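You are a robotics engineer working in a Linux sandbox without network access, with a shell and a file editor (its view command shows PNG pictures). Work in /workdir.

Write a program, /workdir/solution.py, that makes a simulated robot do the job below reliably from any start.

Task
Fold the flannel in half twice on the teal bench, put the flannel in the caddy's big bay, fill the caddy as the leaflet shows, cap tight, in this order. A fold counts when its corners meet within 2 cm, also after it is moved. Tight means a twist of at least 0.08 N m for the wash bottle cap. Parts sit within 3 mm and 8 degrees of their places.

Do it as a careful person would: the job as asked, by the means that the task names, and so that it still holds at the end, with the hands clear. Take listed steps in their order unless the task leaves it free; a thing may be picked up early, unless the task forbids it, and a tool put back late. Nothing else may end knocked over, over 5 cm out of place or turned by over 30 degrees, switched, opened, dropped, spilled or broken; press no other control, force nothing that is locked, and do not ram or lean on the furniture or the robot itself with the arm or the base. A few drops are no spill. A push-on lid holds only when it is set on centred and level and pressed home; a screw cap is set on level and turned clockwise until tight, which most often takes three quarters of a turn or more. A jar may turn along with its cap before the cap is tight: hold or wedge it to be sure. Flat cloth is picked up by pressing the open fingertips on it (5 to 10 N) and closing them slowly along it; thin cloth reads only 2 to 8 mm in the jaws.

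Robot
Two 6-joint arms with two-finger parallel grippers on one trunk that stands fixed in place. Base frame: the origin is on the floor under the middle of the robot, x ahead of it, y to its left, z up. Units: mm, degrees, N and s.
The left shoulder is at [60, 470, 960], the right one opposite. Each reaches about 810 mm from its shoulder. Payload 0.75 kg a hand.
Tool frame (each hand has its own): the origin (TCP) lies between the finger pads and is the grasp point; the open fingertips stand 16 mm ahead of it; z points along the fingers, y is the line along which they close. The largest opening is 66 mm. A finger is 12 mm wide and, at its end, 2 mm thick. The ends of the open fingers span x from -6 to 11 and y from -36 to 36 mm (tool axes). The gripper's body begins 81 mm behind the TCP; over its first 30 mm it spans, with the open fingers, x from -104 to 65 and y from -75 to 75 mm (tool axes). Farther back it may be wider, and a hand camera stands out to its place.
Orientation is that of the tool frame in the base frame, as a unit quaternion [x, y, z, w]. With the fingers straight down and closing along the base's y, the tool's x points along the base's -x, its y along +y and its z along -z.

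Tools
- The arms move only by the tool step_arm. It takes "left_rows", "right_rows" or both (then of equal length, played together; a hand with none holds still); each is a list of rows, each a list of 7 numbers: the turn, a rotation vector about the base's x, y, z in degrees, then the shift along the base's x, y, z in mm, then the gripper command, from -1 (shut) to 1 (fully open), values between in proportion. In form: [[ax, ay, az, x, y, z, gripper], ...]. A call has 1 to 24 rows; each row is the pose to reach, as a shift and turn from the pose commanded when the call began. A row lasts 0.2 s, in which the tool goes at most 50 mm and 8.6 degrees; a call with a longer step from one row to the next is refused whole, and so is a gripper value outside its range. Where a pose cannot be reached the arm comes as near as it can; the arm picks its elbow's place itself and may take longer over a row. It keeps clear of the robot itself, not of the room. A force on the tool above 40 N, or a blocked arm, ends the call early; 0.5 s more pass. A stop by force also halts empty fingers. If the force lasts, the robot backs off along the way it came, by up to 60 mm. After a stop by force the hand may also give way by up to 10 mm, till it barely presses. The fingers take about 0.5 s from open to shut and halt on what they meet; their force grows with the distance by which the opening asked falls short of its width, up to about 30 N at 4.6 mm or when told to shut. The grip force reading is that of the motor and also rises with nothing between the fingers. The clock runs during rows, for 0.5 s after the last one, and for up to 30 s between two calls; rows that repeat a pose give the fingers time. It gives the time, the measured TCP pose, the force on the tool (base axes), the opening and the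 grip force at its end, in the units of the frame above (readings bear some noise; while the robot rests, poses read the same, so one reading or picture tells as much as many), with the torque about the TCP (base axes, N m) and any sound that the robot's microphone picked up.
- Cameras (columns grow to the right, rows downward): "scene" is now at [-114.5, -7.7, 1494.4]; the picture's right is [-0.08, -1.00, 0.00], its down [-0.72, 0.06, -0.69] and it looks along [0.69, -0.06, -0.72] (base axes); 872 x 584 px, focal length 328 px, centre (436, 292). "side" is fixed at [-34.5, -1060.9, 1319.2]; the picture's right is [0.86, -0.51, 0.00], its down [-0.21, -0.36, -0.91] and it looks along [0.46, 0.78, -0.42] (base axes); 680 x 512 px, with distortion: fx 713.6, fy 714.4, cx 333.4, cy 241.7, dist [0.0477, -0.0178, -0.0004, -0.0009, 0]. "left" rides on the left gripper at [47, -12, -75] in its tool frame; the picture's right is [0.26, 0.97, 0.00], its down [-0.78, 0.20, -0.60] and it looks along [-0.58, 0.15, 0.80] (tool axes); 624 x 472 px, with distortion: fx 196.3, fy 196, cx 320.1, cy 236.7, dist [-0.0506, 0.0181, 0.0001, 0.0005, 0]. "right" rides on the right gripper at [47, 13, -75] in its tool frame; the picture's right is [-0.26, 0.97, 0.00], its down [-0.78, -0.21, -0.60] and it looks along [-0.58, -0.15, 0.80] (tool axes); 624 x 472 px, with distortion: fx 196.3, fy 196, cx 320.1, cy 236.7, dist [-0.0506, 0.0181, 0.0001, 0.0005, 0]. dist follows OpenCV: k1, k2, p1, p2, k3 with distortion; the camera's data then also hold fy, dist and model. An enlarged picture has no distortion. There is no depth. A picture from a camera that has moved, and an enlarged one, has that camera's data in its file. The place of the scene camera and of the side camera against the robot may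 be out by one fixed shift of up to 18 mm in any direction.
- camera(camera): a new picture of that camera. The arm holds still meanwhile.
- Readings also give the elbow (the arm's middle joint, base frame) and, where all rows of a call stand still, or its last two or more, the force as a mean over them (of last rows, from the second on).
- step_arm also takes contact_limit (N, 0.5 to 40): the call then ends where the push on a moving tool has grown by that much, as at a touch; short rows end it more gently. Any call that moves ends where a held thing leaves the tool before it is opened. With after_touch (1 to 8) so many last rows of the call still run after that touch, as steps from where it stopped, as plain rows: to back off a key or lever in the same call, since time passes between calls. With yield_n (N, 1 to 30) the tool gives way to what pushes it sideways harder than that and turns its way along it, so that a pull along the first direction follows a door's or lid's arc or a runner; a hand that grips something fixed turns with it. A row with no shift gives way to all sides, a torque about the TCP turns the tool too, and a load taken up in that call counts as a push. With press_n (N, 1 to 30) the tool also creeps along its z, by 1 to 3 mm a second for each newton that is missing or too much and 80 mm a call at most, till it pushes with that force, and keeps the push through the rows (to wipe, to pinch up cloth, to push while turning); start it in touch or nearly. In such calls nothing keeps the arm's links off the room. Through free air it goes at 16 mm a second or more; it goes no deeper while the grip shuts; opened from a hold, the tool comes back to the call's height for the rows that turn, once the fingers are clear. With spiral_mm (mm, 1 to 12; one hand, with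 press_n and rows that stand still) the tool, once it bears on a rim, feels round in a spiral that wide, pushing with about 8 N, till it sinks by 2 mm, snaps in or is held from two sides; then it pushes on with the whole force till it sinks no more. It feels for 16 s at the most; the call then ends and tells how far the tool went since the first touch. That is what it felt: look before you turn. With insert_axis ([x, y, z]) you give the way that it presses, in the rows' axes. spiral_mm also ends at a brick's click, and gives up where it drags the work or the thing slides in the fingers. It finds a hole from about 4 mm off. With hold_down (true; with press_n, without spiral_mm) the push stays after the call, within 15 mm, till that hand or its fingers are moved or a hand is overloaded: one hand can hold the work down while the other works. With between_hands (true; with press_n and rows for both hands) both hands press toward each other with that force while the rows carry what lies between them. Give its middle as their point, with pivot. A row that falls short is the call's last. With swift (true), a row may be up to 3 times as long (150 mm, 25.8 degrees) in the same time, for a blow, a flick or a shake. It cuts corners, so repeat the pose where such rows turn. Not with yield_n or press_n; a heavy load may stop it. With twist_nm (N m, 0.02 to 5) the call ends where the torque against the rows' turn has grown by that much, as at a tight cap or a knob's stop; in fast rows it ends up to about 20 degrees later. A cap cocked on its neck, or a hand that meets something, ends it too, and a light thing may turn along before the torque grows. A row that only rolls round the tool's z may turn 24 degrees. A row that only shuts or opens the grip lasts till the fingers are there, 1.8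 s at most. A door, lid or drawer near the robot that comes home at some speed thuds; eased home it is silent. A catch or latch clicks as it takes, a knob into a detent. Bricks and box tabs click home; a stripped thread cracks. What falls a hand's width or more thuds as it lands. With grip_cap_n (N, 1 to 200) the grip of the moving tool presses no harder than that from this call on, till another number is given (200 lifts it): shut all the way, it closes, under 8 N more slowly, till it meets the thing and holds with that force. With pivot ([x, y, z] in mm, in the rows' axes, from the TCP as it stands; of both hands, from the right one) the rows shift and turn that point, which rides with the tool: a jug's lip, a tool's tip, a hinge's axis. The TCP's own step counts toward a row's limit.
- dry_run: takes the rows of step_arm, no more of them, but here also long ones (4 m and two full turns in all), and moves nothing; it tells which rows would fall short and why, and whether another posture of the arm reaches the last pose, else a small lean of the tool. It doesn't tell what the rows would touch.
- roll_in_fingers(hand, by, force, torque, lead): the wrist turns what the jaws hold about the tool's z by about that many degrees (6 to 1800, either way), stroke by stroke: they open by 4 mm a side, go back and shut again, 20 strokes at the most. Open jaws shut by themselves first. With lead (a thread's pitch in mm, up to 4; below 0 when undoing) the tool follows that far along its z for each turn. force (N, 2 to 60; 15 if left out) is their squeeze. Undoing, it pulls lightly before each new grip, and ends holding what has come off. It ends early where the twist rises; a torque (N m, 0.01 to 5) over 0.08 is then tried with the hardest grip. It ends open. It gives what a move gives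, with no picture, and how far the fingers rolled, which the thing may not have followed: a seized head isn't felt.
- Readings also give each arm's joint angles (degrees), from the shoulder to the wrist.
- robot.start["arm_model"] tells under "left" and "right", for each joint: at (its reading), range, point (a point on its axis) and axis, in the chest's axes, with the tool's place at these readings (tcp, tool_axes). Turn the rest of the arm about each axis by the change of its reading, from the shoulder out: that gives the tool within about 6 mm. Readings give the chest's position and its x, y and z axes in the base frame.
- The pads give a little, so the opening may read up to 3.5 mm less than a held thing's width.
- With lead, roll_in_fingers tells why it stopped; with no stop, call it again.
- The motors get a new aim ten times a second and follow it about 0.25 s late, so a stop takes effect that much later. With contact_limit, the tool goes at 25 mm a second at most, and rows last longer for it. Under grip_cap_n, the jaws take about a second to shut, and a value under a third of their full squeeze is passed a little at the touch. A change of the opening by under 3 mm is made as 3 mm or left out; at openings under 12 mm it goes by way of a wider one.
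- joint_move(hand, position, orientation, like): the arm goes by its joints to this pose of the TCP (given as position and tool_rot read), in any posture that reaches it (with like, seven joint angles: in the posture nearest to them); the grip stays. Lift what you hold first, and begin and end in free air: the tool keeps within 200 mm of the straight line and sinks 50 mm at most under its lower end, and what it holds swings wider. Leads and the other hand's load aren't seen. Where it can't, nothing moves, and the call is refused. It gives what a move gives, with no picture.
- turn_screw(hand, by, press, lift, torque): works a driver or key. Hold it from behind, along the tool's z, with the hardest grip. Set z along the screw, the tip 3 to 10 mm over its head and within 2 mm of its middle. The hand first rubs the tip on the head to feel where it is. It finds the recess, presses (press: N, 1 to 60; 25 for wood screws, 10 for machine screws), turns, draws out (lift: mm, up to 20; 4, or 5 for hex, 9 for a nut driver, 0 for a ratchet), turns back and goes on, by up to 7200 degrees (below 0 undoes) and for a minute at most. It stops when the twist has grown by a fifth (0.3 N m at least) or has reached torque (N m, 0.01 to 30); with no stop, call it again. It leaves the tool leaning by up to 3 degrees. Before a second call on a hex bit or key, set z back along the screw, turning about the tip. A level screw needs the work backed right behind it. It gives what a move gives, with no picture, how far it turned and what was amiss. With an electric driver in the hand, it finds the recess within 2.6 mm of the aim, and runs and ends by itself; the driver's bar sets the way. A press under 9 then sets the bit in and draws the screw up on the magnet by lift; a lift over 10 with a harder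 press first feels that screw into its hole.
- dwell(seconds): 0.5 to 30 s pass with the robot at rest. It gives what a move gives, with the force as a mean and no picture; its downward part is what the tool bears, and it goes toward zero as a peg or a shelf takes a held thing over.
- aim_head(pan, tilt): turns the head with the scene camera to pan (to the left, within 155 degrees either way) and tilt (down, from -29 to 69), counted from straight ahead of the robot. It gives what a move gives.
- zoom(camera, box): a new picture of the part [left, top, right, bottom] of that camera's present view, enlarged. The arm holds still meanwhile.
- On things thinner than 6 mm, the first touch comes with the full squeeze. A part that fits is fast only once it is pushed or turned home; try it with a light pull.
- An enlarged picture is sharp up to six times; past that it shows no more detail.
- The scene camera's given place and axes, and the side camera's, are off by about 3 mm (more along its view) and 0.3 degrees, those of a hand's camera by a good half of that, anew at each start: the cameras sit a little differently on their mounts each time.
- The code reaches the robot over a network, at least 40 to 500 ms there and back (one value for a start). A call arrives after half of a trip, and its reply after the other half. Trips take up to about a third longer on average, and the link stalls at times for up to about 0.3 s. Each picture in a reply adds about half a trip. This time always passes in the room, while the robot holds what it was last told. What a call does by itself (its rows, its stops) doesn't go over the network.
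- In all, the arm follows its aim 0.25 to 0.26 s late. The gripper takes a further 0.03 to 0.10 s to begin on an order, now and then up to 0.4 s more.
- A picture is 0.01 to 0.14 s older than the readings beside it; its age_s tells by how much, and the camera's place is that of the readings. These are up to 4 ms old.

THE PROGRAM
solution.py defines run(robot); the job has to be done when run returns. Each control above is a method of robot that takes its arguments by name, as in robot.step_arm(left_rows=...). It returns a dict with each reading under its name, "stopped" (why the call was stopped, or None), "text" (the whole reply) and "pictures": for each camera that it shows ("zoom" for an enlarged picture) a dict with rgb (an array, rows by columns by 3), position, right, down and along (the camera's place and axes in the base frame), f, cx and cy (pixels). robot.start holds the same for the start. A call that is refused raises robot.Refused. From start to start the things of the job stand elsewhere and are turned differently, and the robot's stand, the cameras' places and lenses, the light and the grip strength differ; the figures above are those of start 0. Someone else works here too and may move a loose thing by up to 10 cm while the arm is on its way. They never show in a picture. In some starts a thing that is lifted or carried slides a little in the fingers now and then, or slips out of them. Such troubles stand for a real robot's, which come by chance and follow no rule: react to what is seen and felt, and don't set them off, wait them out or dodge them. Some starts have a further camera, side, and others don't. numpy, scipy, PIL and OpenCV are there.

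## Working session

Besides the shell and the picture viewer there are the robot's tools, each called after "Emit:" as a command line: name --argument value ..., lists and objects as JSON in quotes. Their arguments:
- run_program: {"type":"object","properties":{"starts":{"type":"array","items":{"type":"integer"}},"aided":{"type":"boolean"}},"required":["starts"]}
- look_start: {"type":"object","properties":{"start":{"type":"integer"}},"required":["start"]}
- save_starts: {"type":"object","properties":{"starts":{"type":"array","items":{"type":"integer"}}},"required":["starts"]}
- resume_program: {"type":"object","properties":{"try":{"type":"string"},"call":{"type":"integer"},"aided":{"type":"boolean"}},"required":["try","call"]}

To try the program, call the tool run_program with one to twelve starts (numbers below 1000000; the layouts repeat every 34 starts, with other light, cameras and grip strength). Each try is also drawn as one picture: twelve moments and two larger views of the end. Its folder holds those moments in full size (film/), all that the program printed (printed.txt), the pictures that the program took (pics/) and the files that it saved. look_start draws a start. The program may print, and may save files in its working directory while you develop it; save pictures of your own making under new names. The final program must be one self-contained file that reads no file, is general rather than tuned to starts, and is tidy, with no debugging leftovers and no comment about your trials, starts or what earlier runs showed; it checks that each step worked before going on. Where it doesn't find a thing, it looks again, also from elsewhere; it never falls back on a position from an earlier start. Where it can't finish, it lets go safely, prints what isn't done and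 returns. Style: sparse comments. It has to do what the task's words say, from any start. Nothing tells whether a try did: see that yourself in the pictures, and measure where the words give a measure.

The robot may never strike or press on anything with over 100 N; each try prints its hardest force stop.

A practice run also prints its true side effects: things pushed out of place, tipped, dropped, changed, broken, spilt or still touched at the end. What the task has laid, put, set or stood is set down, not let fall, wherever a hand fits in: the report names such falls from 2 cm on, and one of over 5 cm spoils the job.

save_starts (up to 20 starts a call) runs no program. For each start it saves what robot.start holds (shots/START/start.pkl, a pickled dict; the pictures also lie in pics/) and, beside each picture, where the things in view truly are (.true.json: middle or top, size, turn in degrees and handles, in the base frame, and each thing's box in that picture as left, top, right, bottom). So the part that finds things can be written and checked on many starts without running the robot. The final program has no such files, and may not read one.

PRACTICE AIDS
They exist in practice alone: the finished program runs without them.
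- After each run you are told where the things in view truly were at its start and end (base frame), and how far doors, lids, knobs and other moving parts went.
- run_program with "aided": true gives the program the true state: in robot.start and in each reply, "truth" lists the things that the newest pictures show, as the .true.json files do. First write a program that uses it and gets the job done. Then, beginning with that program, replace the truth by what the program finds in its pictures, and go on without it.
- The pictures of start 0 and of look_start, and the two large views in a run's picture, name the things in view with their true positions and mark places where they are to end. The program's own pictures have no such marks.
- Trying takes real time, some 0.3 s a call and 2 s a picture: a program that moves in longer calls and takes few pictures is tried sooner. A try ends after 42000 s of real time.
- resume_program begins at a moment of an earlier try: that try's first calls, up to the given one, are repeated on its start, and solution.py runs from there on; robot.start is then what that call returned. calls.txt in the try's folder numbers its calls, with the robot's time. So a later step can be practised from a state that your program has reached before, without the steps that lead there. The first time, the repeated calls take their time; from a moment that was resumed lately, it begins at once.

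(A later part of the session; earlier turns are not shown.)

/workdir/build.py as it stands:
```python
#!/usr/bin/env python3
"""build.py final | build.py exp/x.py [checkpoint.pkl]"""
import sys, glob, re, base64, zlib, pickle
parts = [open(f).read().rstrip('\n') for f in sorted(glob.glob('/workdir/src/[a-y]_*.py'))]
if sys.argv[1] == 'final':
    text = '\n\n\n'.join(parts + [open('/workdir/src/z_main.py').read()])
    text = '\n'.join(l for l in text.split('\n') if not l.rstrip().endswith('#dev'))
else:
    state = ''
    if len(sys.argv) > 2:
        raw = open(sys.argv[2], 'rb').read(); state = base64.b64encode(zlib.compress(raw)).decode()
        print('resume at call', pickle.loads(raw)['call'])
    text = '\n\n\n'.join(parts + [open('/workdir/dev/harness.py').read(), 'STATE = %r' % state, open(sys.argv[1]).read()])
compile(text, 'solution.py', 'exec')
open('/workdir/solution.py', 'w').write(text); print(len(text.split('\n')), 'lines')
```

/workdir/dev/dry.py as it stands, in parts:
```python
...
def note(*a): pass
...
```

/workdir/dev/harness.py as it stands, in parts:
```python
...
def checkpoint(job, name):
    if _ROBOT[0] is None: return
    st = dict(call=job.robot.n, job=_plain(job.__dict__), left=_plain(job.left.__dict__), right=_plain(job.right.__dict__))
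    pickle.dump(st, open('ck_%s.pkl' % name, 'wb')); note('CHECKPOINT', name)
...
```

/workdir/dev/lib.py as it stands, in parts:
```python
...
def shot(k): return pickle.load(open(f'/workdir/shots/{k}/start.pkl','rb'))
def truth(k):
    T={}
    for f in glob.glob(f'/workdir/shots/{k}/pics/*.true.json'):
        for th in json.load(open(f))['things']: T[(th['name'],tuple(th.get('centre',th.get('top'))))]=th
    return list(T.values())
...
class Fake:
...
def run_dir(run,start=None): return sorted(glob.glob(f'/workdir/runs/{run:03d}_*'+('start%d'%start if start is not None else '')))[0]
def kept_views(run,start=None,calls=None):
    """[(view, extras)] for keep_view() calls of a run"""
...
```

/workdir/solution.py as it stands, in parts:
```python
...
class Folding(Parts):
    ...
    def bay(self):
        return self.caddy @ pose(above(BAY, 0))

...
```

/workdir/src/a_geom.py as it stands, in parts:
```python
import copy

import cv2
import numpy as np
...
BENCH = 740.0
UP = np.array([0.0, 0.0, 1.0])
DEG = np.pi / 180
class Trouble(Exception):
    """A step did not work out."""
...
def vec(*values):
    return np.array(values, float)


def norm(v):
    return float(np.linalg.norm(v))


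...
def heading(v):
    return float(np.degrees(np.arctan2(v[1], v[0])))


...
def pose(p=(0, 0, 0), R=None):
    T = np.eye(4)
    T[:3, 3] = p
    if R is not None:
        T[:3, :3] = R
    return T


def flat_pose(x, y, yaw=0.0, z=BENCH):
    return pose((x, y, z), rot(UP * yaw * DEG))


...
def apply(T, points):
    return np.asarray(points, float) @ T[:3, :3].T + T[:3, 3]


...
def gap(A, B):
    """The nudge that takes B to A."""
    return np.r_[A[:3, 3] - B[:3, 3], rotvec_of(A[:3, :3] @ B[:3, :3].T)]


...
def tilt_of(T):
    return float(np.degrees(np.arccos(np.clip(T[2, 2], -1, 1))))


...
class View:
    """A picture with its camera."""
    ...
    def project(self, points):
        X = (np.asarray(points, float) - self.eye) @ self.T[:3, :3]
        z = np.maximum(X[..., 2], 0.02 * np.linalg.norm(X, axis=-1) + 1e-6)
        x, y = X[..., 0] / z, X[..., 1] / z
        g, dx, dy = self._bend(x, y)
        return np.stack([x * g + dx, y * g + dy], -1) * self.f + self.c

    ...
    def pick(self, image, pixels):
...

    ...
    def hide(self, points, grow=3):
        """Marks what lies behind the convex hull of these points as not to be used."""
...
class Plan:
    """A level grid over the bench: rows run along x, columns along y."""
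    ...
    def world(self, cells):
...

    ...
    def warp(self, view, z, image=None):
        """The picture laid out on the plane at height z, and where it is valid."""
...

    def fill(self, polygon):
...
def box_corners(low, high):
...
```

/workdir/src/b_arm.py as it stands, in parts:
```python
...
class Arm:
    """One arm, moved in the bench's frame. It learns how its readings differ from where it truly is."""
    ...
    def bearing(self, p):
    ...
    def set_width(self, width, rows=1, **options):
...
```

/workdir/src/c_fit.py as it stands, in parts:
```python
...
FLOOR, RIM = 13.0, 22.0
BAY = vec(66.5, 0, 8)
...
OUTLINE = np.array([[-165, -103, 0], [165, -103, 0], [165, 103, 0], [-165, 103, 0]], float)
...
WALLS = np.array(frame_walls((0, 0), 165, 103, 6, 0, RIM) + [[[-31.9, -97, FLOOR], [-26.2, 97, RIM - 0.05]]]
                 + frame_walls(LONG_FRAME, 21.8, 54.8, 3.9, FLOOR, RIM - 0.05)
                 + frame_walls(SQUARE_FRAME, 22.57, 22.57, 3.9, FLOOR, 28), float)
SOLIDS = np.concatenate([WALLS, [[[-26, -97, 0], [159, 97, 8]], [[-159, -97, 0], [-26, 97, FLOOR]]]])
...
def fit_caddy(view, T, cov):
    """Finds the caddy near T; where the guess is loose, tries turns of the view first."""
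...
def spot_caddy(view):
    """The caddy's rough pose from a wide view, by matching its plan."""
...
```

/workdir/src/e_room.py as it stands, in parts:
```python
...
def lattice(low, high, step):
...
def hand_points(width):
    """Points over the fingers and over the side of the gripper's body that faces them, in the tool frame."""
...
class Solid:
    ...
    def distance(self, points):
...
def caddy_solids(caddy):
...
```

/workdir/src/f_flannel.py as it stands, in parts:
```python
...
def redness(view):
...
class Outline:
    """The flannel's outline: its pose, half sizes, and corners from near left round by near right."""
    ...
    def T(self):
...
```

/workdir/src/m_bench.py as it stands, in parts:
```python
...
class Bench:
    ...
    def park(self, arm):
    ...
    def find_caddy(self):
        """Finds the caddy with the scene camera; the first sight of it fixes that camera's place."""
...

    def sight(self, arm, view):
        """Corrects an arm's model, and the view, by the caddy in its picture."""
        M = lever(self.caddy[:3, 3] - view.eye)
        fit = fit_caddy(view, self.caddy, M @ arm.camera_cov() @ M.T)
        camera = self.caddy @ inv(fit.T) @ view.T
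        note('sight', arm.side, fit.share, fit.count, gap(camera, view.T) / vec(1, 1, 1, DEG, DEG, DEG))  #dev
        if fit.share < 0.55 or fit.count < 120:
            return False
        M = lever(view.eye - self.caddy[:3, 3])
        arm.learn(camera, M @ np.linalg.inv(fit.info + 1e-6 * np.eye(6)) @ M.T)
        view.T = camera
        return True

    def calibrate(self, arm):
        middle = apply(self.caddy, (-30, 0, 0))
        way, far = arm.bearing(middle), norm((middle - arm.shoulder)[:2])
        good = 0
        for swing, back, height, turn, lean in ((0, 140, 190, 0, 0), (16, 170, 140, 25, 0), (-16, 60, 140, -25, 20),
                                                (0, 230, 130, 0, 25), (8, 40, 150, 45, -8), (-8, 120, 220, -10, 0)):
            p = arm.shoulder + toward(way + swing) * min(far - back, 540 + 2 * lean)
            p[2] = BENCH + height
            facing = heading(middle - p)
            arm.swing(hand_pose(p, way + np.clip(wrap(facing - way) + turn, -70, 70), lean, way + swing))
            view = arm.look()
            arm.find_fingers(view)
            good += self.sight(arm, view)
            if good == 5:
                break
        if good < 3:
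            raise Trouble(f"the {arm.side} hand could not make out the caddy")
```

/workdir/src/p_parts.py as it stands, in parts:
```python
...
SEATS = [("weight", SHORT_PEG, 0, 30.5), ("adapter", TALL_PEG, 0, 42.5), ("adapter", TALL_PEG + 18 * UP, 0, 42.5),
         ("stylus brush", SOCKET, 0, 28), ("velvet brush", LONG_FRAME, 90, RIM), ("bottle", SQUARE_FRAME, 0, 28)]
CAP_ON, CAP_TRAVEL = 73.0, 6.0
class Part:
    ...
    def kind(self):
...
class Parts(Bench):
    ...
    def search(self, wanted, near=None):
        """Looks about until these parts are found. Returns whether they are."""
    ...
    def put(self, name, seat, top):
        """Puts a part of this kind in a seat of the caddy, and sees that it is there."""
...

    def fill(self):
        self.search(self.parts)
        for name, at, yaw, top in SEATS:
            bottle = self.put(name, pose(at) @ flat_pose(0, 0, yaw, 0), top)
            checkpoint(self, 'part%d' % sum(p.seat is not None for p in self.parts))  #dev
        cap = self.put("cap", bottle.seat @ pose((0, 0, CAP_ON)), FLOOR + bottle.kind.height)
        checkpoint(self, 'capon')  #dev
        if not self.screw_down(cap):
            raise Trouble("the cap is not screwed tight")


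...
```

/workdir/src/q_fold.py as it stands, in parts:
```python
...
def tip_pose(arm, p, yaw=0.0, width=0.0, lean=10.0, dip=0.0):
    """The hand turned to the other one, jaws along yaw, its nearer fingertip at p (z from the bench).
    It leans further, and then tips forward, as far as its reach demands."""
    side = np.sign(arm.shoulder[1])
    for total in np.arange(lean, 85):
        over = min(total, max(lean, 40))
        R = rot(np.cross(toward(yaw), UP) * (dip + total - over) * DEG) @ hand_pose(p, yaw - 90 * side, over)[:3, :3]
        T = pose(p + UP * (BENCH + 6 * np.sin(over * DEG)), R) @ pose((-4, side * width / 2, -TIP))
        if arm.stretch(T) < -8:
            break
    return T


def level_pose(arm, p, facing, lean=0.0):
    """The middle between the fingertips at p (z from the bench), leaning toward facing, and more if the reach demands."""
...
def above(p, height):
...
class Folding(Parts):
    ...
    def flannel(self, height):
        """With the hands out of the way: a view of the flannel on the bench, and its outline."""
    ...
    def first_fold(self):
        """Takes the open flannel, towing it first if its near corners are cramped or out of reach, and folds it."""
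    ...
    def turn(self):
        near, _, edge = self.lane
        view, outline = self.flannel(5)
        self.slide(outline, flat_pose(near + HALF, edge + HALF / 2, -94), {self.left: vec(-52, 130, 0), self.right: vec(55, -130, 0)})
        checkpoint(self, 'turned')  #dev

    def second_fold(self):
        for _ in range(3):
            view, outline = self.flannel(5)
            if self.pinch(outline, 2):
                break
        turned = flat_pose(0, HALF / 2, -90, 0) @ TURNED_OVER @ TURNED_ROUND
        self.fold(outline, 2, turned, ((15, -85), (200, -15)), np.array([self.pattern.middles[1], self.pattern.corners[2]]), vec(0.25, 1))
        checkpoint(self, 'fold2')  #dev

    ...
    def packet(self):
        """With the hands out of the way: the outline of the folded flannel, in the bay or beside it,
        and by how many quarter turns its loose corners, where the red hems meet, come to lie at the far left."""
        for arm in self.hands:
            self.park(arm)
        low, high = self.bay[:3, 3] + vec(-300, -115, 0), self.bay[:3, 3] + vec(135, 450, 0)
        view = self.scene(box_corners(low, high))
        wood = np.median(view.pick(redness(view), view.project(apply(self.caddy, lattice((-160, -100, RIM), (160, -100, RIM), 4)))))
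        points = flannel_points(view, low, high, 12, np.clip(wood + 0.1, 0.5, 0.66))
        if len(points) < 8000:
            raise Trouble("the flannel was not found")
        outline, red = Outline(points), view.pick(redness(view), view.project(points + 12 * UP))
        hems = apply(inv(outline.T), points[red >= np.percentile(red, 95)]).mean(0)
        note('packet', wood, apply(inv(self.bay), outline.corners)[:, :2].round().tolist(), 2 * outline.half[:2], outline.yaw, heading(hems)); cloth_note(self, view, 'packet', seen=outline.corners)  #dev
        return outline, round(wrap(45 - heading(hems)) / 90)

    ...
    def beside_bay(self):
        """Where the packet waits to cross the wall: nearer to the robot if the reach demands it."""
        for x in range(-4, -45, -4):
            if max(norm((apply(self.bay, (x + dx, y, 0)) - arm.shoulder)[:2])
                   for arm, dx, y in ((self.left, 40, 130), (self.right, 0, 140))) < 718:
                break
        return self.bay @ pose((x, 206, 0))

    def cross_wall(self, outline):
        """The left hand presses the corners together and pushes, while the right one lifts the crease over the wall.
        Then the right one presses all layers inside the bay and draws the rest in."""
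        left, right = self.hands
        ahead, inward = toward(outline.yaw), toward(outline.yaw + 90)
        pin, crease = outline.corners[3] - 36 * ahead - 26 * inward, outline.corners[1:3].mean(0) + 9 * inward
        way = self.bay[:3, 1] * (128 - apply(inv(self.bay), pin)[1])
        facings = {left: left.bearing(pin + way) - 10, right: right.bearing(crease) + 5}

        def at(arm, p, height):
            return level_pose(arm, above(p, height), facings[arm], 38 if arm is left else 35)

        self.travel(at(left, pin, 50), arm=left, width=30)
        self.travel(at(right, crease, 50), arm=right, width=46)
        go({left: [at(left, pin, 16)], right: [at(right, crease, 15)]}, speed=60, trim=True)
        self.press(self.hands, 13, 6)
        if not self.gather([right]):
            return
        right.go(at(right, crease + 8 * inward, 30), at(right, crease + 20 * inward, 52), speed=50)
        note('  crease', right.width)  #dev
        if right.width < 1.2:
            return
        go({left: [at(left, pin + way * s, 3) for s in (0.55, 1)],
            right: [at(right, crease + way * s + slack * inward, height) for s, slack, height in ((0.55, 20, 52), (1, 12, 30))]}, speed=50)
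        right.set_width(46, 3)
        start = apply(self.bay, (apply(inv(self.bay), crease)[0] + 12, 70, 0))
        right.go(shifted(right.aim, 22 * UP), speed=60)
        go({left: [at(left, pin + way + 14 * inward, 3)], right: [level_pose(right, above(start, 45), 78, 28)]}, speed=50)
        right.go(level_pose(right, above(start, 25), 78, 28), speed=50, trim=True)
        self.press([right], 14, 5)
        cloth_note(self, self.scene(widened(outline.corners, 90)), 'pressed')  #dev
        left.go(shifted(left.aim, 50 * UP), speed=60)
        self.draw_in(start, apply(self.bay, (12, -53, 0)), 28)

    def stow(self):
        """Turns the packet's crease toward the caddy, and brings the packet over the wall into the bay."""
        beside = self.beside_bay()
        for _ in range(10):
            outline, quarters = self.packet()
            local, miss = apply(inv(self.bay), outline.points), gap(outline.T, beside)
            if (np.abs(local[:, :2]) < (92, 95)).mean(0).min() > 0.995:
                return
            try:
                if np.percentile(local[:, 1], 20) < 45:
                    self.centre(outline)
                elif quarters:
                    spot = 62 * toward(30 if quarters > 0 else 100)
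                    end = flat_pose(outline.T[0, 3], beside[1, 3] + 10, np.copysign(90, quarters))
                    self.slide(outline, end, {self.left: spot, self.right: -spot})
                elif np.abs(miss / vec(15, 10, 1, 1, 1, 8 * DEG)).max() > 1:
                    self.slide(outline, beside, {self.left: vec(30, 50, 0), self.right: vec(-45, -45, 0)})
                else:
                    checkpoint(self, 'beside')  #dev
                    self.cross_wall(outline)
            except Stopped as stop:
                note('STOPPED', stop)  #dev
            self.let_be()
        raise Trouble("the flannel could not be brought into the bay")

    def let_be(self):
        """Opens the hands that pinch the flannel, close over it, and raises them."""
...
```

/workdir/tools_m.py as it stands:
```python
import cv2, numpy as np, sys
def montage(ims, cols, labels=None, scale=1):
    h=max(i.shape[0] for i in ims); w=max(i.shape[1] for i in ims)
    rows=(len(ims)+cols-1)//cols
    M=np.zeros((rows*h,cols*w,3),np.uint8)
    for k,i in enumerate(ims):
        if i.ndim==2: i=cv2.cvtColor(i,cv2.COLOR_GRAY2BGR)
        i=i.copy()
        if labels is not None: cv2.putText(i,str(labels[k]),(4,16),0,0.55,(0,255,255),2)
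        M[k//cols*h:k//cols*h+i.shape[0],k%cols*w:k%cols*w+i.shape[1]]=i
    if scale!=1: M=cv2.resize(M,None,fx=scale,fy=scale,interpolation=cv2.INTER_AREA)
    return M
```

```bash
cd /workdir && python3 - <<'E'
p='src/q_fold.py'; s=open(p).read()
s=s.replace("return self.bay @ pose((x, 206, 0))","return self.bay @ pose((x, 215, 0))").replace("(self.right, 0, 140))) < 718","(self.right, 0, 149))) < 720")
s=s.replace("78, 28)","78, 37)").replace("(12, -53, 0)), 28)","(12, -53, 0)), 37)")
s=s.replace("self.left: vec(-52, 130, 0)","self.left: vec(-52, 110, 0)")
s=s.replace("end = flat_pose(outline.T[0, 3], beside[1, 3] + 10,","end = flat_pose(outline.T[0, 3], beside[1, 3],")
s=s.replace("over = min(total, max(lean, 40))","over = min(total, max(lean, 35))")
open(p,'w').write(s)
E
cd dev; python3 dry.py 1 3 5 13 | grep -v "Rcaddy': 3}"
```

```text
1 [435.0, -20.0]
     first_fold/fold/pat[141] {'Rcaddy': 6}
     turn/slide[129] {'Rcaddy': 6}
     second_fold/fold/pat[141] {'Rcaddy': 5}
     stow/slide[129] {'Rcaddy': 7}
     stow/cross_wall[348] {'Rcaddy': 1}
     stow/cross_wall[362] {'Rcaddy': 4}
     stow/cross_wall[364] {'Rcaddy': 4}
3 [485.0, -70.0]
     first_fold/fold/pat[141] {'Rcaddy': 9}
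     second_fold/fold/pat[141] {'Rcaddy': 7}
     stow/cross_wall[348] {'Rcaddy': -1}
     stow/cross_wall[349] {'Rcaddy': 2}
     stow/cross_wall[362] {'Rcaddy': 4}
     stow/cross_wall[364] {'Rcaddy': 4}
5 [535.0, -170.0]
     stow/cross_wall[348] {'Rcaddy': 1}
     stow/cross_wall[349] {'Rcaddy': 2}
     stow/cross_wall[362] {'Rcaddy': 4}
     stow/cross_wall[364] {'Rcaddy': 4}
13 [385.0, -70.0]
     turn/slide[129] {'Lleaf': 5}
     stow/cross_wall[348] {'Rcaddy': 2}
     stow/cross_wall[349] {'Rcaddy': 4}
     stow/cross_wall[362] {'Rcaddy': 4}
     stow/cross_wall[364] {'Rcaddy': 4}
```

```bash
cd /workdir/dev && cat > cw.py <<'E'
from lib import *
from scipy.spatial import cKDTree
f=Fake(); f.start=shot(14)
L,R=Arm(f,'left'),Arm(f,'right')
def body(w): return np.r_[hand_points(w),lattice((-116,-22,-138),(-62,22,-94),11),lattice((-30,-35,-200),(30,35,-100),15),lattice((-19,-76,-100),(19,76,-73),12)]
for c in ((385,-70),(435,-20),(435,-70),(485,-70),(485,-120),(535,-170)):
  caddy=flat_pose(*c); bay=caddy@pose(above(BAY,0)); sol=caddy_solids(caddy)
  for y in (210,218):
    for x in range(-4,-45,-4):
        if max(norm((apply(bay,(x+dx,yy,0))-a.shoulder)[:2]) for a,dx,yy in ((L,40,130),(R,0,y-66)))<712: break
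    crease=apply(bay,(x,y-66,0)); pin=apply(bay,(x+39,y+49,0)); out=[]
    A=level_pose(L,above(pin,3),L.bearing(pin-vec(0,130,0))-10,38)
    for df in (-5,5,15,25):
      for lean in (25,):
        T=level_pose(R,above(crease,2),R.bearing(crease)+df,lean); P=hand_points(46); d=np.min([s.distance(apply(T,P)) for s in sol],0)
        hh=cKDTree(apply(A,body(30))).query(apply(T,body(46)))[0].min()
        out.append('f%2.0f l%2.0f %3.0f@%s hh%2.0f'%(R.bearing(crease)+df,180-tilt_of(T),d.min(),P[d.argmin()].round().astype(int).tolist(),hh))
    print(c,y,x,' | '.join(out))
E
python3 cw.py
```

```text
(385, -70) 210 -4 f50 l25   2@[15, -36, -7] hh25 | f60 l25   5@[17, -40, -15] hh28 | f70 l25   6@[17, -40, -15] hh28 | f80 l26  10@[17, -40, -15] hh28
(385, -70) 218 -4 f50 l26   6@[17, -40, -15] hh26 | f60 l26   9@[17, -40, -15] hh29 | f70 l26  12@[17, -40, -15] hh31 | f80 l28  14@[20, -44, -24] hh32
(435, -20) 210 -44 f51 l38  -0@[17, -33, -15] hh61 | f61 l38  -0@[17, -33, -15] hh62 | f71 l40  -0@[17, -40, -15] hh66 | f81 l44   2@[20, -26, -24] hh75
(435, -20) 218 -44 f52 l40   1@[17, -40, -15] hh67 | f62 l40   3@[17, -40, -15] hh68 | f72 l42   3@[20, -44, -24] hh73 | f82 l48   3@[20, -44, -24] hh85
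(435, -70) 210 -4 f46 l32   0@[15, -36, -7] hh42 | f56 l32   2@[17, -33, -15] hh46 | f66 l34   2@[17, -40, -15] hh50 | f76 l37   3@[17, -40, -15] hh57
(435, -70) 218 -4 f47 l35   1@[17, -40, -15] hh49 | f57 l35   3@[17, -40, -15] hh53 | f67 l36   6@[20, -44, -24] hh57 | f77 l40   5@[20, -44, -24] hh64
(485, -70) 210 -36 f45 l36  -1@[15, -36, -7] hh53 | f55 l37   1@[17, -33, -15] hh57 | f65 l38  -0@[17, -40, -15] hh61 | f75 l42   1@[17, -40, -15] hh70
(485, -70) 218 -44 f46 l37   0@[17, -40, -15] hh54 | f56 l37   3@[17, -40, -15] hh59 | f66 l38   5@[20, -44, -24] hh62 | f76 l42   3@[20, -44, -24] hh71
(485, -120) 210 -4 f40 l32  -0@[15, -36, -7] hh38 | f50 l32   1@[15, -36, -7] hh41 | f60 l32   2@[17, -40, -15] hh46 | f70 l36   1@[17, -40, -15] hh54
(485, -120) 218 -4 f41 l33   2@[17, -40, -15] hh42 | f51 l33   3@[17, -40, -15] hh45 | f61 l34   5@[17, -40, -15] hh51 | f71 l38   5@[20, -44, -24] hh61
(535, -170) 210 -44 f37 l25   0@[15, -36, -7] hh27 | f47 l25   2@[15, -36, -7] hh25 | f57 l25   5@[15, -36, -7] hh27 | f67 l26   5@[17, -40, -15] hh30
(535, -170) 218 -44 f37 l25   5@[17, -40, -15] hh26 | f47 l25   6@[17, -40, -15] hh25 | f57 l26   8@[17, -40, -15] hh28 | f67 l28  10@[17, -40, -15] hh33
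```

```bash
cd /workdir && python3 - <<'E'
p='src/q_fold.py'; s=open(p).read()
s=s.replace("return self.bay @ pose((x, 215, 0))","return self.bay @ pose((x, 221, 0))").replace("(self.right, 0, 149))) < 720","(self.right, 0, 155))) < 715")
s=s.replace("right: right.bearing(crease) + 5}","right: right.bearing(crease) + 10}").replace("38 if arm is left else 35)","38 if arm is left else 30)")
s=s.replace("arm=right, width=46)","arm=right, width=42)").replace("right.set_width(46, 3)","right.set_width(42, 3)")
s=s.replace("end = flat_pose(outline.T[0, 3], beside[1, 3],","end = flat_pose(*outline.T[:2, 3],")
open(p,'w').write(s)
E
cd dev; ONLY=stow python3 dry.py 1 3 5 13 | grep -v "Rcaddy': [34]}"; cd ..; cat > exp/f7.py <<'E'
def experiment(job):
    if job.caddy is None:
        job.find_caddy()
        for arm in job.hands: job.calibrate(arm); job.park(arm)
        checkpoint(job, 'cal')
    job.first_fold(); job.turn(); job.second_fold(); job.stow()
    checkpoint(job, 'stowed')
E
./build.py exp/f7.py
```

```text
1 [435.0, -20.0]
     stow/slide[129] {'Rcaddy': 7}
3 [485.0, -70.0]
     stow/cross_wall[348] {'Rcaddy': 5}
     stow/cross_wall[349] {'Rcaddy': 6}
5 [535.0, -170.0]
     stow/cross_wall[348] {'Rcaddy': 8}
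13 [385.0, -70.0]
2154 lines
```

```bash
cd /workdir && cat src/c_fit.py | sed -n 1,223p
```

```text
# ---------------------------------------------------------------- fitting models to edges

# One finger and its carriage, as convex pieces in the tool frame, counted from its inner face.
FINGER = [
    np.array([[x, y, z] for ends, y, z in [((-1, 9.2), -1, 14.7), ((-1, 9.2), 3.5, 14.7), ((-23, 21), 4, -46),
                                           ((-21, 19), 28, -40)] for x in ends]),
    np.array([[x, y, z] for ends, z in [((-23, 22), -42), ((-28, 29.5), -55), ((-24, 22), -76)] for x in ends
              for y in (4, 29)]),
]


def profiles(image, pixels, normals, offsets, along=(-1, 0, 1)):
    """Samples of the image across each edge."""
    tangents = np.stack([-normals[:, 1], normals[:, 0]], 1)
    line = pixels[:, None] + normals[:, None] * offsets[None, :, None]
    return sum(cv2.remap(image, (line + k * tangents[:, None]).astype(np.float32), None, cv2.INTER_LINEAR,
                         borderMode=cv2.BORDER_REPLICATE) for k in along) / len(along)


def find_edges(image, pixels, normals, reach, least):
    """The nearest strong step along each normal: a rise in a grey image, any change in a colour one."""
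    offsets = np.arange(-reach - 2.5, reach + 2.6, 0.5)
    slope = 2 * ndimage.gaussian_filter1d(profiles(image, pixels, normals, offsets), 1.6, axis=1, order=1)
    if slope.ndim == 3:
        slope = np.sqrt((slope ** 2).mean(2))
    peak = (slope[:, 1:-1] >= slope[:, :-2]) & (slope[:, 1:-1] >= slope[:, 2:]) & (slope[:, 1:-1] > least)
    score = peak * np.sqrt(np.maximum(slope[:, 1:-1], 0)) * np.exp(-0.7 * (offsets[1:-1] / reach) ** 2)
    k = score[:, 4:-4].argmax(1) + 5
    rows = np.arange(len(pixels))
    a, b, c = slope[rows, k - 1], slope[rows, k], slope[rows, k + 1]
    found = offsets[k] + 0.25 * np.clip((a - c) / np.minimum(a - 2 * b + c, -1e-6), -1, 1)
    return found, peak[rows, k - 1]


def edge_normals(view, points, tangents):
    pixels = view.project(points)
    t = unit(view.project(points + 0.3 * tangents) - pixels)
    return pixels, np.stack([-t[:, 1], t[:, 0]], 1)


class Fit:
    """A model's pose in a view, refined from a guess with covariance cov by laying its edges on the picture's."""

    def __init__(self, view, T, cov, stages, guess=None, near=0.8):
        self.T, self.cov, self.share, self.count = T, cov, 0.0, 0
        guess = T if guess is None else guess
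        prior = np.linalg.inv(cov)
        for edges, image, reach, least in stages:
            local, pixels, normals = edges(view, self.T)
            total = len(local)
            if total < 15:
                return
            offset, found = find_edges(image, pixels, normals, reach, least)
            if found.sum() < 12:
                return
            local, normals = local[found], normals[found]
            target = pixels[found] + normals * offset[found, None]
            for scale in (0.5, 0.3, 0.2, 0.15):
                points = apply(self.T, local)
                pixels = view.project(points)
                miss = ((target - pixels) * normals).sum(1)
                pull = np.stack([((view.project(points + 0.01 * e) - pixels) * normals).sum(1)
                                 for e in np.eye(3)], 1) * 100
                J = np.c_[pull, np.cross(points - self.T[:3, 3], pull)]
                # Neighbouring edge points err together, so each counts for less.
                weight = 0.5 / (1 + (miss / (scale * max(reach, 2.5))) ** 2) / max(1, reach / 3) ** 2
                self.info = J.T @ (J * weight[:, None])
                step = np.linalg.solve(self.info + prior, J.T @ (weight * miss) + prior @ gap(guess, self.T))
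                self.T = nudged(self.T, step)
        self.cov = np.linalg.inv(self.info + prior)
        self.count = int((np.abs(miss - J @ step) < near).sum())
        self.share = self.count / total


def fit_fingers(view, mount, width):
    """The camera's true place on the hand, from the outline of the open fingertips; None if they don't show."""
    heel, toe = vec(-0.44, width / 2 - 0.68, 14.15), vec(8.64, width / 2 - 0.68, 14.15)
    lines = [(heel, toe - heel, np.linspace(0.15, 0.85, 7)), (heel, vec(-0.358, 0.098, -1), np.linspace(2, 40, 14)),
             (toe + vec(0, 3.53, 0), vec(0.215, 0.392, -1), np.linspace(2, 22, 9))]
    local, tangents, cores = np.array([np.array([start + way * k, unit(way), (0, width / 2 + 4, -4)]) * (1, side, 1)
                                       for side in (-1, 1) for start, way, steps in lines
                                       for k in steps]).transpose(1, 0, 2)

    def edges(view, T):
        pixels, normals = edge_normals(view, apply(T, local), tangents)
        outward = np.sign(((pixels - view.project(apply(T, cores))) * normals).sum(1))
        return local, pixels, normals * outward[:, None]

    view = copy.copy(view)
    view.T = mount
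    grey = 16 * np.sqrt(view.rgb.max(2).astype(np.float32))
    M = lever(-mount[:3, 3])
    fit = Fit(view, np.eye(4), M @ spread(2.0, 0.2) @ M.T, [(edges, grey, reach, 3) for reach in (9, 7, 5, 3, 2)])
    return inv(fit.T) @ mount if fit.share > 0.8 else None


# ---------------------------------------------------------------- the caddy (its own frame, z from the bench)

FLOOR, RIM = 13.0, 22.0
BAY = vec(66.5, 0, 8)
SHORT_PEG, TALL_PEG, SOCKET = vec(-68, 60, FLOOR), vec(-68, -4, FLOOR), vec(-62, -64, FLOOR)
LONG_FRAME, SQUARE_FRAME = vec(-130, 36, FLOOR), vec(-127, -64, FLOOR)
OUTLINE = np.array([[-165, -103, 0], [165, -103, 0], [165, 103, 0], [-165, 103, 0]], float)


def frame_walls(centre, a, b, wall, foot, top):
    x, y = centre[:2]
    return [[[x - a, y - b, foot], [x - a + wall, y + b, top]], [[x + a - wall, y - b, foot], [x + a, y + b, top]],
            [[x - a, y - b, foot], [x + a, y - b + wall, top]], [[x - a, y + b - wall, foot], [x + a, y + b, top]]]


WALLS = np.array(frame_walls((0, 0), 165, 103, 6, 0, RIM) + [[[-31.9, -97, FLOOR], [-26.2, 97, RIM - 0.05]]]
                 + frame_walls(LONG_FRAME, 21.8, 54.8, 3.9, FLOOR, RIM - 0.05)
                 + frame_walls(SQUARE_FRAME, 22.57, 22.57, 3.9, FLOOR, 28), float)
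SOLIDS = np.concatenate([WALLS, [[[-26, -97, 0], [159, 97, 8]], [[-159, -97, 0], [-26, 97, FLOOR]]]])


def wall_edges(step=4.0):
    lines = [(vec(-159, s * 97, FLOOR), vec(-32, s * 97, FLOOR)) for s in (-1, 1)]
    lines.append((vec(-159, -97, FLOOR), vec(-159, 97, FLOOR)))
    for low, high in WALLS:
        corners = box_corners(low, high)
        lines += [(corners[i], corners[i | bit]) for i in range(8) for bit in (1, 2, 4) if not i & bit]
    points, tangents = [], []
    for a, b in lines:
        count = max(1, int(norm(b - a) / step))
        points += [a + (b - a) * (k + 0.5) / count for k in range(count)]
        tangents += [unit(b - a)] * count
    return np.array(points), np.array(tangents)


WALL_POINTS, WALL_TANGENTS = wall_edges()


def first_hit(boxes, eye, rays):
    rays = np.where(np.abs(rays) < 1e-9, 1e-9, rays)[:, None]
    a, b = (boxes[None, :, 0] - eye) / rays, (boxes[None, :, 1] - eye) / rays
    near, far = np.minimum(a, b).max(-1), np.maximum(a, b).min(-1)
    near = np.where((near <= far) & (near > 0), near, 1e6)
    return np.where(near.min(1) < 1e6, near.argmin(1), -1), near.min(1)


def caddy_edges(view, T, creases=True):
    """The caddy's visible edges, with normals that point to the brighter wood."""
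    pixels, normals = edge_normals(view, apply(T, WALL_POINTS), WALL_TANGENTS @ T[:3, :3].T)
    eye = apply(inv(T), view.eye)
    keep = np.nonzero(view.sees(pixels))[0]
    to = WALL_POINTS[keep] - eye
    keep = keep[first_hit(SOLIDS, eye, unit(to))[1] > np.linalg.norm(to, axis=1) - 0.05]
    pixels, normals = pixels[keep], normals[keep]

    def level(offset):
        rays = view.rays(pixels + normals * offset) @ T[:3, :3]
        solid, distance = first_hit(SOLIDS, eye, rays)
        top = creases & (eye[2] + rays[:, 2] * distance > SOLIDS[solid, 1, 2] - 1e-3)
        return np.where((solid < 0) | (solid > len(WALLS)), 0, np.where(solid == len(WALLS), -1, 1 + top))

    a, b = level(0.3), level(-0.3)
    clear = (a != b) & (a >= 0) & (b >= 0) & (a == level(2.0)) & (b == level(-2.0))
    return WALL_POINTS[keep][clear], pixels[clear], (normals * np.where(a > b, 1, -1)[:, None])[clear]


def caddy_outline(view, T):
    return caddy_edges(view, T, creases=False)


def fit_caddy(view, T, cov):
    """Finds the caddy near T; where the guess is loose, tries turns of the view first."""
    rgb = view.rgb.astype(np.float32)
    if view.f[0] > 600:
        rgb = cv2.GaussianBlur(rgb, (0, 0), 0.9)
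    hue, wood = rgb[..., 0] - rgb[..., 1], rgb[..., 0] - 0.6 * rgb[..., 1]
    fine = [(caddy_edges, wood, reach, 2.5) for reach in (2.5, 2, 2)]
    local, pixels, normals = caddy_outline(view, T)
    if len(local) < 30:
        return Fit(view, T, cov, [])
    points = apply(T, local[::len(local) // 150 + 1])
    normals = normals[::len(local) // 150 + 1]
    root = np.linalg.cholesky(cov)
    drift = np.mean(sum(((view.project(apply(nudged(T, d), local)) - pixels) ** 2).sum(1) for d in root.T)) ** 0.5
    starts = [T]
    if drift > 3:
        soft = cv2.GaussianBlur(hue, (0, 0), max(2.0, drift / 8))
        slope = np.dstack([cv2.Sobel(soft, cv2.CV_32F, 1, 0), cv2.Sobel(soft, cv2.CV_32F, 0, 1)])
        slope /= np.linalg.norm(slope, axis=2, keepdims=True) + 12
        draws = np.random.default_rng(0).normal(size=(6000, 6)) @ root.T * 1.2
        for shrink in (0.35, 0.15, 0):
            arm = points - T[:3, 3]
            swing = np.cross(draws[:, None, 3:], arm)
            moved = points + draws[:, None, :3] + swing + np.cross(draws[:, None, 3:], swing) / 2
            at = np.clip(view.project(moved), 0, view.size - 1).round().astype(int)
            order = np.argsort(-(slope[at[..., 1], at[..., 0]] * normals).sum((1, 2)))
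            best = draws[order[:20]]
            draws = np.repeat(best, 150, 0) + np.random.default_rng(1).normal(size=(3000, 6)) @ root.T * shrink
        starts += [nudged(T, d) for d in best[[0, 4, 12]]]
    rough = [(caddy_outline, hue, reach, 2.0) for reach in ((8, 6, 4, 3) if drift > 3 else (4, 3))]
    fits = []
    for start in starts[::-1]:
        fits.append(Fit(view, start, cov, rough + fine, guess=T))
        if fits[-1].share > 0.85:
            break
    return max(fits, key=lambda fit: fit.count)


def spot_caddy(view):
    """The caddy's rough pose from a wide view, by matching its plan."""
    plan = Plan((100, -650), (900, 500), 4.0)
    flat, valid = plan.warp(view, BENCH + 14)
    patch = Plan((-185, -185), (185, 185), 1.0)
    best = (-1.0, None)
    for yaw in range(-45, 46, 3):
        turn = flat_pose(0, 0, yaw, 0)
        picture = np.full(patch.shape + (3,), (70, 110, 100), np.float32)
        for (low, high), colour in zip(SOLIDS[::-1], [(45, 58, 48), (165, 115, 70)] + [(175, 120, 72)] * len(WALLS)):
            picture[patch.fill(apply(turn, box_corners(low, high)[[0, 2, 6, 4]]))] = colour
        inside = patch.fill(apply(turn, OUTLINE * 1.12)).astype(np.float32)
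        picture, inside = (cv2.resize(a, (93, 93), interpolation=cv2.INTER_AREA) for a in (picture, inside))
        score = cv2.matchTemplate(flat, picture, cv2.TM_CCOEFF_NORMED, mask=np.dstack([inside] * 3))
        score = np.nan_to_num(score, posinf=0, neginf=0) * valid[46:-46, 46:-46]
        cell = np.unravel_index(score.argmax(), score.shape)
        if score[cell] > best[0]:
            best = (float(score[cell]), flat_pose(*plan.world(np.add(cell, 46)), yaw))
    return best
```

```bash
cd /workdir && cat > dev/cc.py <<'E'
from lib import *
for r,s in ((54,6),(54,22),(54,5)):
    ck=pickle.load(open(run_dir(r,s)+'/ck_cal.pkl','rb')); caddy=ck['job']['caddy']; c0=None
    for v,k in kept_views(r,s,None)[:40]:
        if k.get('what')!='packet': continue
        c=[t for t in k['truth'] if t['name']=='record care caddy'][0]
        v.hide(k['seen'].mean(0)+(np.r_[k['seen'],k['seen']+30*UP]-k['seen'].mean(0))*1.1)
        t=time.time(); fit=fit_caddy(v,caddy,np.diag(vec(4,4,1,.2*DEG,.2*DEG,1.5*DEG)**2))
        print(r,s,k['file'][-7:-4],'%.2f %d'%(fit.share,fit.count),gap(fit.T,caddy)/vec(1,1,1,DEG,DEG,DEG),c['centre'],c['yaw'],'%.1fs'%(time.time()-t), spot_caddy(v)[0].__round__(2), spot_caddy(v)[1][:2,3]-caddy[:2,3])
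E
cd dev && python3 cc.py
```

```text
Traceback (most recent call last):
  File "/workdir/dev/cc.py", line 6, in <module>
    c=[t for t in k['truth'] if t['name']=='record care caddy'][0]
      ~~~~~~~~~~~~~~~~~~~~~~~~~~~~~~~~~~~~~~~~~~~~~~~~~~~~~~~~~^^^
IndexError: list index out of range
```

```bash
cd /workdir/dev && sed -i "s/c=\[t for t in k\['truth'\] if t\['name'\]=='record care caddy'\]\[0\]/c=([t for t in k['truth'] if t['name']=='record care caddy']+[dict(centre=0,yaw=0)])[0]/" cc.py && python3 cc.py
```

```text
54 6 116 0.94 875 [-0.13 -0.02  0.11 -0.01  0.02  0.  ] 0 0 0.5s 0.75 [7.42 0.83]
54 6 125 0.94 870 [-0.12 -0.03  0.1  -0.02  0.02 -0.  ] 0 0 0.5s 0.75 [7.42 0.83]
54 6 151 0.92 734 [-0.23 -1.21  0.08 -0.02  0.02 -0.21] 0 0 0.6s 0.52 [-32.58  -3.17]
54 6 159 0.93 794 [-0.26 -1.18  0.16 -0.02  0.01 -0.2 ] 0 0 0.4s 0.5 [-188.58  304.83]
54 22 153 0.94 865 [-0.03 -0.04  0.01 -0.01  0.01 -0.01] 0 0 1.0s 0.76 [6.23 0.22]
54 22 163 0.94 862 [-0.02 -0.01  0.01 -0.    0.01 -0.  ] 0 0 0.4s 0.76 [6.23 0.22]
54 22 190 0.95 770 [ 0.   -1.15  0.12 -0.    0.03 -0.2 ] 0 0 0.4s 0.51 [-33.77   0.22]
54 22 199 0.95 802 [ 0.01 -1.15  0.16  0.01  0.02 -0.2 ] 0 0 0.5s 0.52 [-33.77   0.22]
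54 5 134 0.90 936 [-0.02  0.01  0.05 -0.04  0.02 -0.02] [535.0, -170.0, 761.0] -90.0 0.5s 0.74 [ 6.06 -0.27]
54 5 145 0.91 941 [-0.02  0.    0.05 -0.03  0.02 -0.02] [535.0, -170.0, 761.0] -90.0 0.5s 0.74 [ 6.06 -0.27]
54 5 155 0.91 941 [ 0.02 -0.01  0.   -0.03  0.02 -0.02] [535.0, -170.0, 761.0] -90.0 0.4s 0.74 [ 6.06 -0.27]
54 5 166 0.90 935 [ 0.01 -0.01  0.01 -0.03  0.02 -0.02] [535.0, -170.0, 761.0] -90.0 0.4s 0.74 [ 6.06 -0.27]
54 5 175 0.90 938 [ 0.02 -0.01  0.   -0.04  0.02 -0.02] [535.0, -170.0, 761.0] -90.0 0.5s 0.74 [ 6.06 -0.27]
54 5 185 0.91 937 [-0.01  0.    0.04 -0.03  0.02 -0.02] [535.0, -170.0, 761.0] -90.0 0.4s 0.74 [ 6.06 -0.27]
54 5 196 0.91 936 [-0.02  0.01  0.05 -0.03  0.02 -0.02] [535.0, -170.0, 761.0] -90.0 0.4s 0.74 [ 6.06 -0.27]
54 5 207 0.91 942 [-0.    0.    0.03 -0.03  0.02 -0.02] [535.0, -170.0, 761.0] -90.0 0.5s 0.74 [ 6.06 -0.27]
```

```bash
cd /workdir && python3 - <<'E'
p='src/c_fit.py'; s=open(p).read()
old=s[s.index("def spot_caddy(view):"):]
new='''def spot_caddy(view):
    """The caddy's rough pose from a wide view, by matching its plan, with or without the flannel in its bay."""
    plan = Plan((100, -650), (900, 500), 4.0)
    flat, valid = plan.warp(view, BENCH + 14)
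    patch = Plan((-185, -185), (185, 185), 1.0)
    empty = list(zip(SOLIDS[::-1], [(45, 58, 48), (165, 115, 70)] + [(175, 120, 72)] * len(WALLS)))
    best = (-1.0, None)
    for yaw, shapes in itertools.product(range(-45, 46, 3), (empty, empty + [((BAY - 76, BAY + 76), (205, 120, 70))])):
        turn = flat_pose(0, 0, yaw, 0)
        picture = np.full(patch.shape + (3,), (70, 110, 100), np.float32)
        for (low, high), colour in shapes:
            picture[patch.fill(apply(turn, box_corners(low, high)[[0, 2, 6, 4]]))] = colour
        inside = patch.fill(apply(turn, OUTLINE * 1.12)).astype(np.float32)
        picture, inside = (cv2.resize(a, (93, 93), interpolation=cv2.INTER_AREA) for a in (picture, inside))
        score = cv2.matchTemplate(flat, picture, cv2.TM_CCOEFF_NORMED, mask=np.dstack([inside] * 3))
        score = np.nan_to_num(score, posinf=0, neginf=0) * valid[46:-46, 46:-46]
        cell = np.unravel_index(score.argmax(), score.shape)
        if score[cell] > best[0]:
            best = (float(score[cell]), flat_pose(*plan.world(np.add(cell, 46)), yaw))
    return best
'''
s=s.replace(old,new); open(p,'w').write(s)
p='src/a_geom.py'; s=open(p).read(); s=s.replace("import copy\n","import copy\nimport itertools\n",1); open(p,'w').write(s)
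E
cat > dev/cc.py <<'E'
from lib import *
for r,s in ((54,6),(54,22)):
    ck=pickle.load(open(run_dir(r,s)+'/ck_cal.pkl','rb')); caddy=ck['job']['caddy']; c0=None
    for v,k in kept_views(r,s,None)[:40]:
        if k.get('what')!='packet': continue
        t=time.time(); sc,T=spot_caddy(v); print(r,s,k['file'][-7:-4],round(sc,2),gap(T,caddy)/vec(1,1,1,DEG,DEG,DEG),time.time()-t, v.pick(v.rgb,v.project(k['seen'].mean(0)+lattice((-40,-40,12),(40,40,12),4))).mean(0))
for k in range(0,34,3):
    c=[t for t in truth(k) if t['name']=='record care caddy'][0]['centre']
    sc,T=spot_caddy(View(shot(k)['pictures']['scene'])); print(k,round(sc,2),T[:2,3]-c[:2],heading(T[:3,0]))
E
cd dev && python3 cc.py; ls ../runs/054_start6/film | head -20
```

```text
54 6 116 0.78 [7.42 0.83 0.   0.   0.   0.1 ] 2.102945566177368 [195.06 129.85  79.86]
54 6 125 0.78 [7.42 0.83 0.   0.   0.   0.1 ] 1.7705864906311035 [189.27 127.22  78.05]
54 6 151 0.71 [ 7.42 -3.17  0.    0.    0.    0.1 ] 2.2889890670776367 [206.39 142.22  91.32]
54 6 159 0.72 [ 7.42 -3.17  0.    0.    0.    0.1 ] 1.9733693599700928 [207.62 142.03  90.6 ]
54 22 153 0.78 [6.23 0.22 0.   0.   0.   0.03] 1.7624456882476807 [209.73 140.63  83.19]
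54 22 163 0.78 [6.23 0.22 0.   0.   0.   0.03] 2.3394734859466553 [204.05 138.87  83.12]
54 22 190 0.71 [6.23 0.22 0.   0.   0.   0.03] 1.7716014385223389 [219.27 147.52  88.28]
54 22 199 0.72 [6.23 0.22 0.   0.   0.   0.03] 1.736753225326538 [222.17 153.64  94.32]
0 0.7 [  9. -16.] 0.0
3 0.76 [7. 4.] 0.0
6 0.73 [19. -8.] 0.0
9 0.76 [  9. -10.] 0.0
12 0.71 [17. -2.] 0.0
15 0.74 [13. -2.] 0.0
18 0.75 [13. -2.] 0.0
21 0.78 [9. 2.] 0.0
24 0.77 [15.  4.] 0.0
27 0.69 [15. -6.] 0.0
30 0.73 [13. -6.] 0.0
33 0.77 [13. -2.] 0.0
00_0s.png
01_16s.png
02_43s.png
03_65s.png
04_92s.png
05_122s.png
06_145s.png
07_184s.png
08_218s.png
09_261s.png
10_325s.png
11_365s.png
```

```bash
cd /workdir && python3 - <<'E'
p='src/c_fit.py'; s=open(p).read()
s=s.replace('''by matching its plan, with or without the flannel in its bay."""''','''by matching its plan. The bay's colour suits wood and flannel."""''')
s=s.replace('''    empty = list(zip(SOLIDS[::-1], [(45, 58, 48), (165, 115, 70)] + [(175, 120, 72)] * len(WALLS)))
''','')
s=s.replace('''    for yaw, shapes in itertools.product(range(-45, 46, 3), (empty, empty + [((BAY - 76, BAY + 76), (205, 120, 70))])):''','''    for yaw in range(-45, 46, 3):''')
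s=s.replace('''        for (low, high), colour in shapes:''','''        for (low, high), colour in zip(SOLIDS[::-1], [(45, 58, 48), (165, 115, 70)] + [(175, 120, 72)] * len(WALLS)):''')
s=s.replace('''        inside = patch.fill(apply(turn, OUTLINE * 1.12))''','''        picture[patch.fill(apply(turn, box_corners(BAY - 76, BAY + 76)[[0, 2, 6, 4]]))] = (205, 120, 70)
        inside = patch.fill(apply(turn, OUTLINE * 1.12))''')
open(p,'w').write(s)
p='src/a_geom.py'; s=open(p).read(); s=s.replace("import itertools\n",""); open(p,'w').write(s)

p='src/m_bench.py'; s=open(p).read()
s=s.replace('''    def sight(self, arm, view):''','''    def follow_caddy(self, view):
        """Brings the caddy's place up to date from a scene view, or else looks for it anew."""
        fit = fit_caddy(view, self.caddy, np.diag(vec(4, 4, 1, 0.2 * DEG, 0.2 * DEG, 1.5 * DEG) ** 2))
        note('follow', fit.share, fit.count, gap(fit.T, self.caddy) / vec(1, 1, 1, DEG, DEG, DEG))  #dev
        if fit.share < 0.55:
            return self.find_caddy()
        self.caddy = flat_pose(*fit.T[:2, 3], heading(fit.T[:3, 0]))

    def sight(self, arm, view):''')
s=s.replace('''        if good < 3:
            raise Trouble(f"the {arm.side} hand could not make out the caddy")''','''        return good >= 3

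    def get_ready(self):
        self.find_caddy()
        for arm in (self.left, self.right):
            for _ in range(3):
                if self.calibrate(arm):
                    break
                self.find_caddy()
            else:
                raise Trouble(f"the {arm.side} hand could not make out the caddy")
            self.park(arm)
        checkpoint(self, 'cal')  #dev''')
open(p,'w').write(s)

p='src/q_fold.py'; s=open(p).read()
s=s.replace('''        outline, red = Outline(points), view.pick(redness(view), view.project(points + 12 * UP))
''','''        outline, red = Outline(points), view.pick(redness(view), view.project(points + 12 * UP))
        view.hide(np.r_[points[::40], points[::40] + 30 * UP], 8)
        self.follow_caddy(view)
''')
s=s.replace('''        beside = self.beside_bay()
        for _ in range(10):
            outline, quarters = self.packet()
''','''        for _ in range(10):
            (outline, quarters), beside = self.packet(), self.beside_bay()
''')
s=s.replace('''> 0.995:
                return
''','''> 0.995:
                checkpoint(self, 'stowed')  #dev
                return
''')
open(p,'w').write(s)
p='src/p_parts.py'; s=open(p).read()
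s=s.replace('''    def fill(self):
        self.search(self.parts)
        for name, at, yaw, top in SEATS:
            bottle = self.put(name, pose(at) @ flat_pose(0, 0, yaw, 0), top)
            checkpoint(self, 'part%d' % sum(p.seat is not None for p in self.parts))  #dev
        cap = self.put("cap", bottle.seat @ pose((0, 0, CAP_ON)), FLOOR + bottle.kind.height)
''','''    def fill(self):
        self.search(self.parts)
        for name, at, yaw, top in SEATS:
            self.put(name, pose(at) @ flat_pose(0, 0, yaw, 0), top)
            checkpoint(self, 'part%d' % sum(p.seat is not None for p in self.parts))  #dev

    def cap_bottle(self):
        bottle = next(part for part in self.parts if part.name == "bottle")
        cap = self.put("cap", bottle.seat @ pose((0, 0, CAP_ON)), FLOOR + bottle.kind.height)
''')
open(p,'w').write(s)
E
cat > src/y_job.py <<'E'
# ---------------------------------------------------------------- the job

class Job(Folding):
    def steps(self):
        return [("make out the bench", self.get_ready), ("fold the flannel", self.first_fold),
                ("fold it again", self.second_fold), ("put it in the big bay", self.stow),
                ("fill the caddy", self.fill), ("screw the cap on tight", self.cap_bottle)]

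    def withdraw(self):
        self.let_be()
        for arm in self.hands:
            self.park(arm)

    def do(self, steps):
        for k, (_, step) in enumerate(steps):
            try:
                step()
            except (Trouble, self.robot.Refused) as trouble:
                note('TROUBLE', traceback.format_exc())  #dev
                print(f"Not done: {'; '.join(name for name, _ in steps[k:])} ({trouble})")
                break
        self.withdraw()
E
cat > src/z_main.py <<'E'
def run(robot):
    job = Job(robot)
    job.do(job.steps())
E
python3 - <<'E'
p='/workdir/src/q_fold.py'; s=open(p).read()
s=s.replace('''    def second_fold(self):
        for _ in range(3):''','''    def second_fold(self):
        self.turn()
        for _ in range(3):''')
open(p,'w').write(s)
E
cat > exp/all.py <<'E'
def experiment(job):
    job.do(job.steps()[job.caddy is not None:])
    job.packet()
E
sed -i 's/for k in range(0,34,3):/for k in range(34):/; s/print(k,round(sc,2),T\[:2,3\]-c\[:2\],heading(T\[:3,0\]))/print(k,round(sc,2),T[:2,3]-c[:2],heading(T[:3,0]),end=";")/' dev/cc.py; cd dev; python3 cc.py | cut -c1-1500; cd ..; ./build.py exp/all.py
```

```text
54 6 116 0.78 [7.42 0.83 0.   0.   0.   0.1 ] 0.9026858806610107 [195.06 129.85  79.86]
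54 6 125 0.78 [7.42 0.83 0.   0.   0.   0.1 ] 0.8172423839569092 [189.27 127.22  78.05]
54 6 151 0.71 [ 7.42 -3.17  0.    0.    0.    0.1 ] 0.8374218940734863 [206.39 142.22  91.32]
54 6 159 0.72 [ 7.42 -3.17  0.    0.    0.    0.1 ] 1.559382677078247 [207.62 142.03  90.6 ]
54 22 153 0.78 [6.23 0.22 0.   0.   0.   0.03] 0.8960511684417725 [209.73 140.63  83.19]
54 22 163 0.78 [6.23 0.22 0.   0.   0.   0.03] 0.8676319122314453 [204.05 138.87  83.12]
54 22 190 0.71 [6.23 0.22 0.   0.   0.   0.03] 0.9903559684753418 [219.27 147.52  88.28]
54 22 199 0.72 [6.23 0.22 0.   0.   0.   0.03] 1.0812270641326904 [222.17 153.64  94.32]
0 0.7 [  9. -16.] 0.0;1 0.75 [13.  2.] 0.0;2 0.72 [17.  2.] 0.0;3 0.76 [7. 4.] 0.0;4 0.74 [15.  0.] 0.0;5 0.73 [ 9. -4.] 0.0;6 0.73 [19. -8.] 0.0;7 0.77 [15. -4.] 0.0;8 0.74 [19. -8.] 0.0;9 0.76 [  9. -10.] 0.0;10 0.76 [21. -6.] 0.0;11 0.78 [23. -4.] 0.0;12 0.71 [17. -2.] 0.0;13 0.75 [7. 0.] 0.0;14 0.6 [  9. -12.] -3.0000000000000004;15 0.74 [13. -2.] 0.0;16 0.72 [ 19. -16.] 0.0;17 0.76 [17. -2.] 0.0;18 0.75 [13. -2.] 0.0;19 0.73 [ 13. -10.] 0.0;20 0.74 [15. -4.] 0.0;21 0.78 [9. 2.] 0.0;22 0.76 [13. -2.] 0.0;23 0.71 [ 13. -10.] 0.0;24 0.77 [15.  4.] 0.0;25 0.76 [19.  0.] 0.0;26 0.76 [21. -6.] 0.0;27 0.69 [15. -6.] 0.0;28 0.61 [11. -8.] 0.0;29 0.72 [19.  0.] 0.0;30 0.73 [13. -6.] 0.0;31 0.71 [17. -6.] 0.0;32 0.71 [13. -2.] 0.0;33 0.77 [13. -2.] 0.0;
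2196 lines
```

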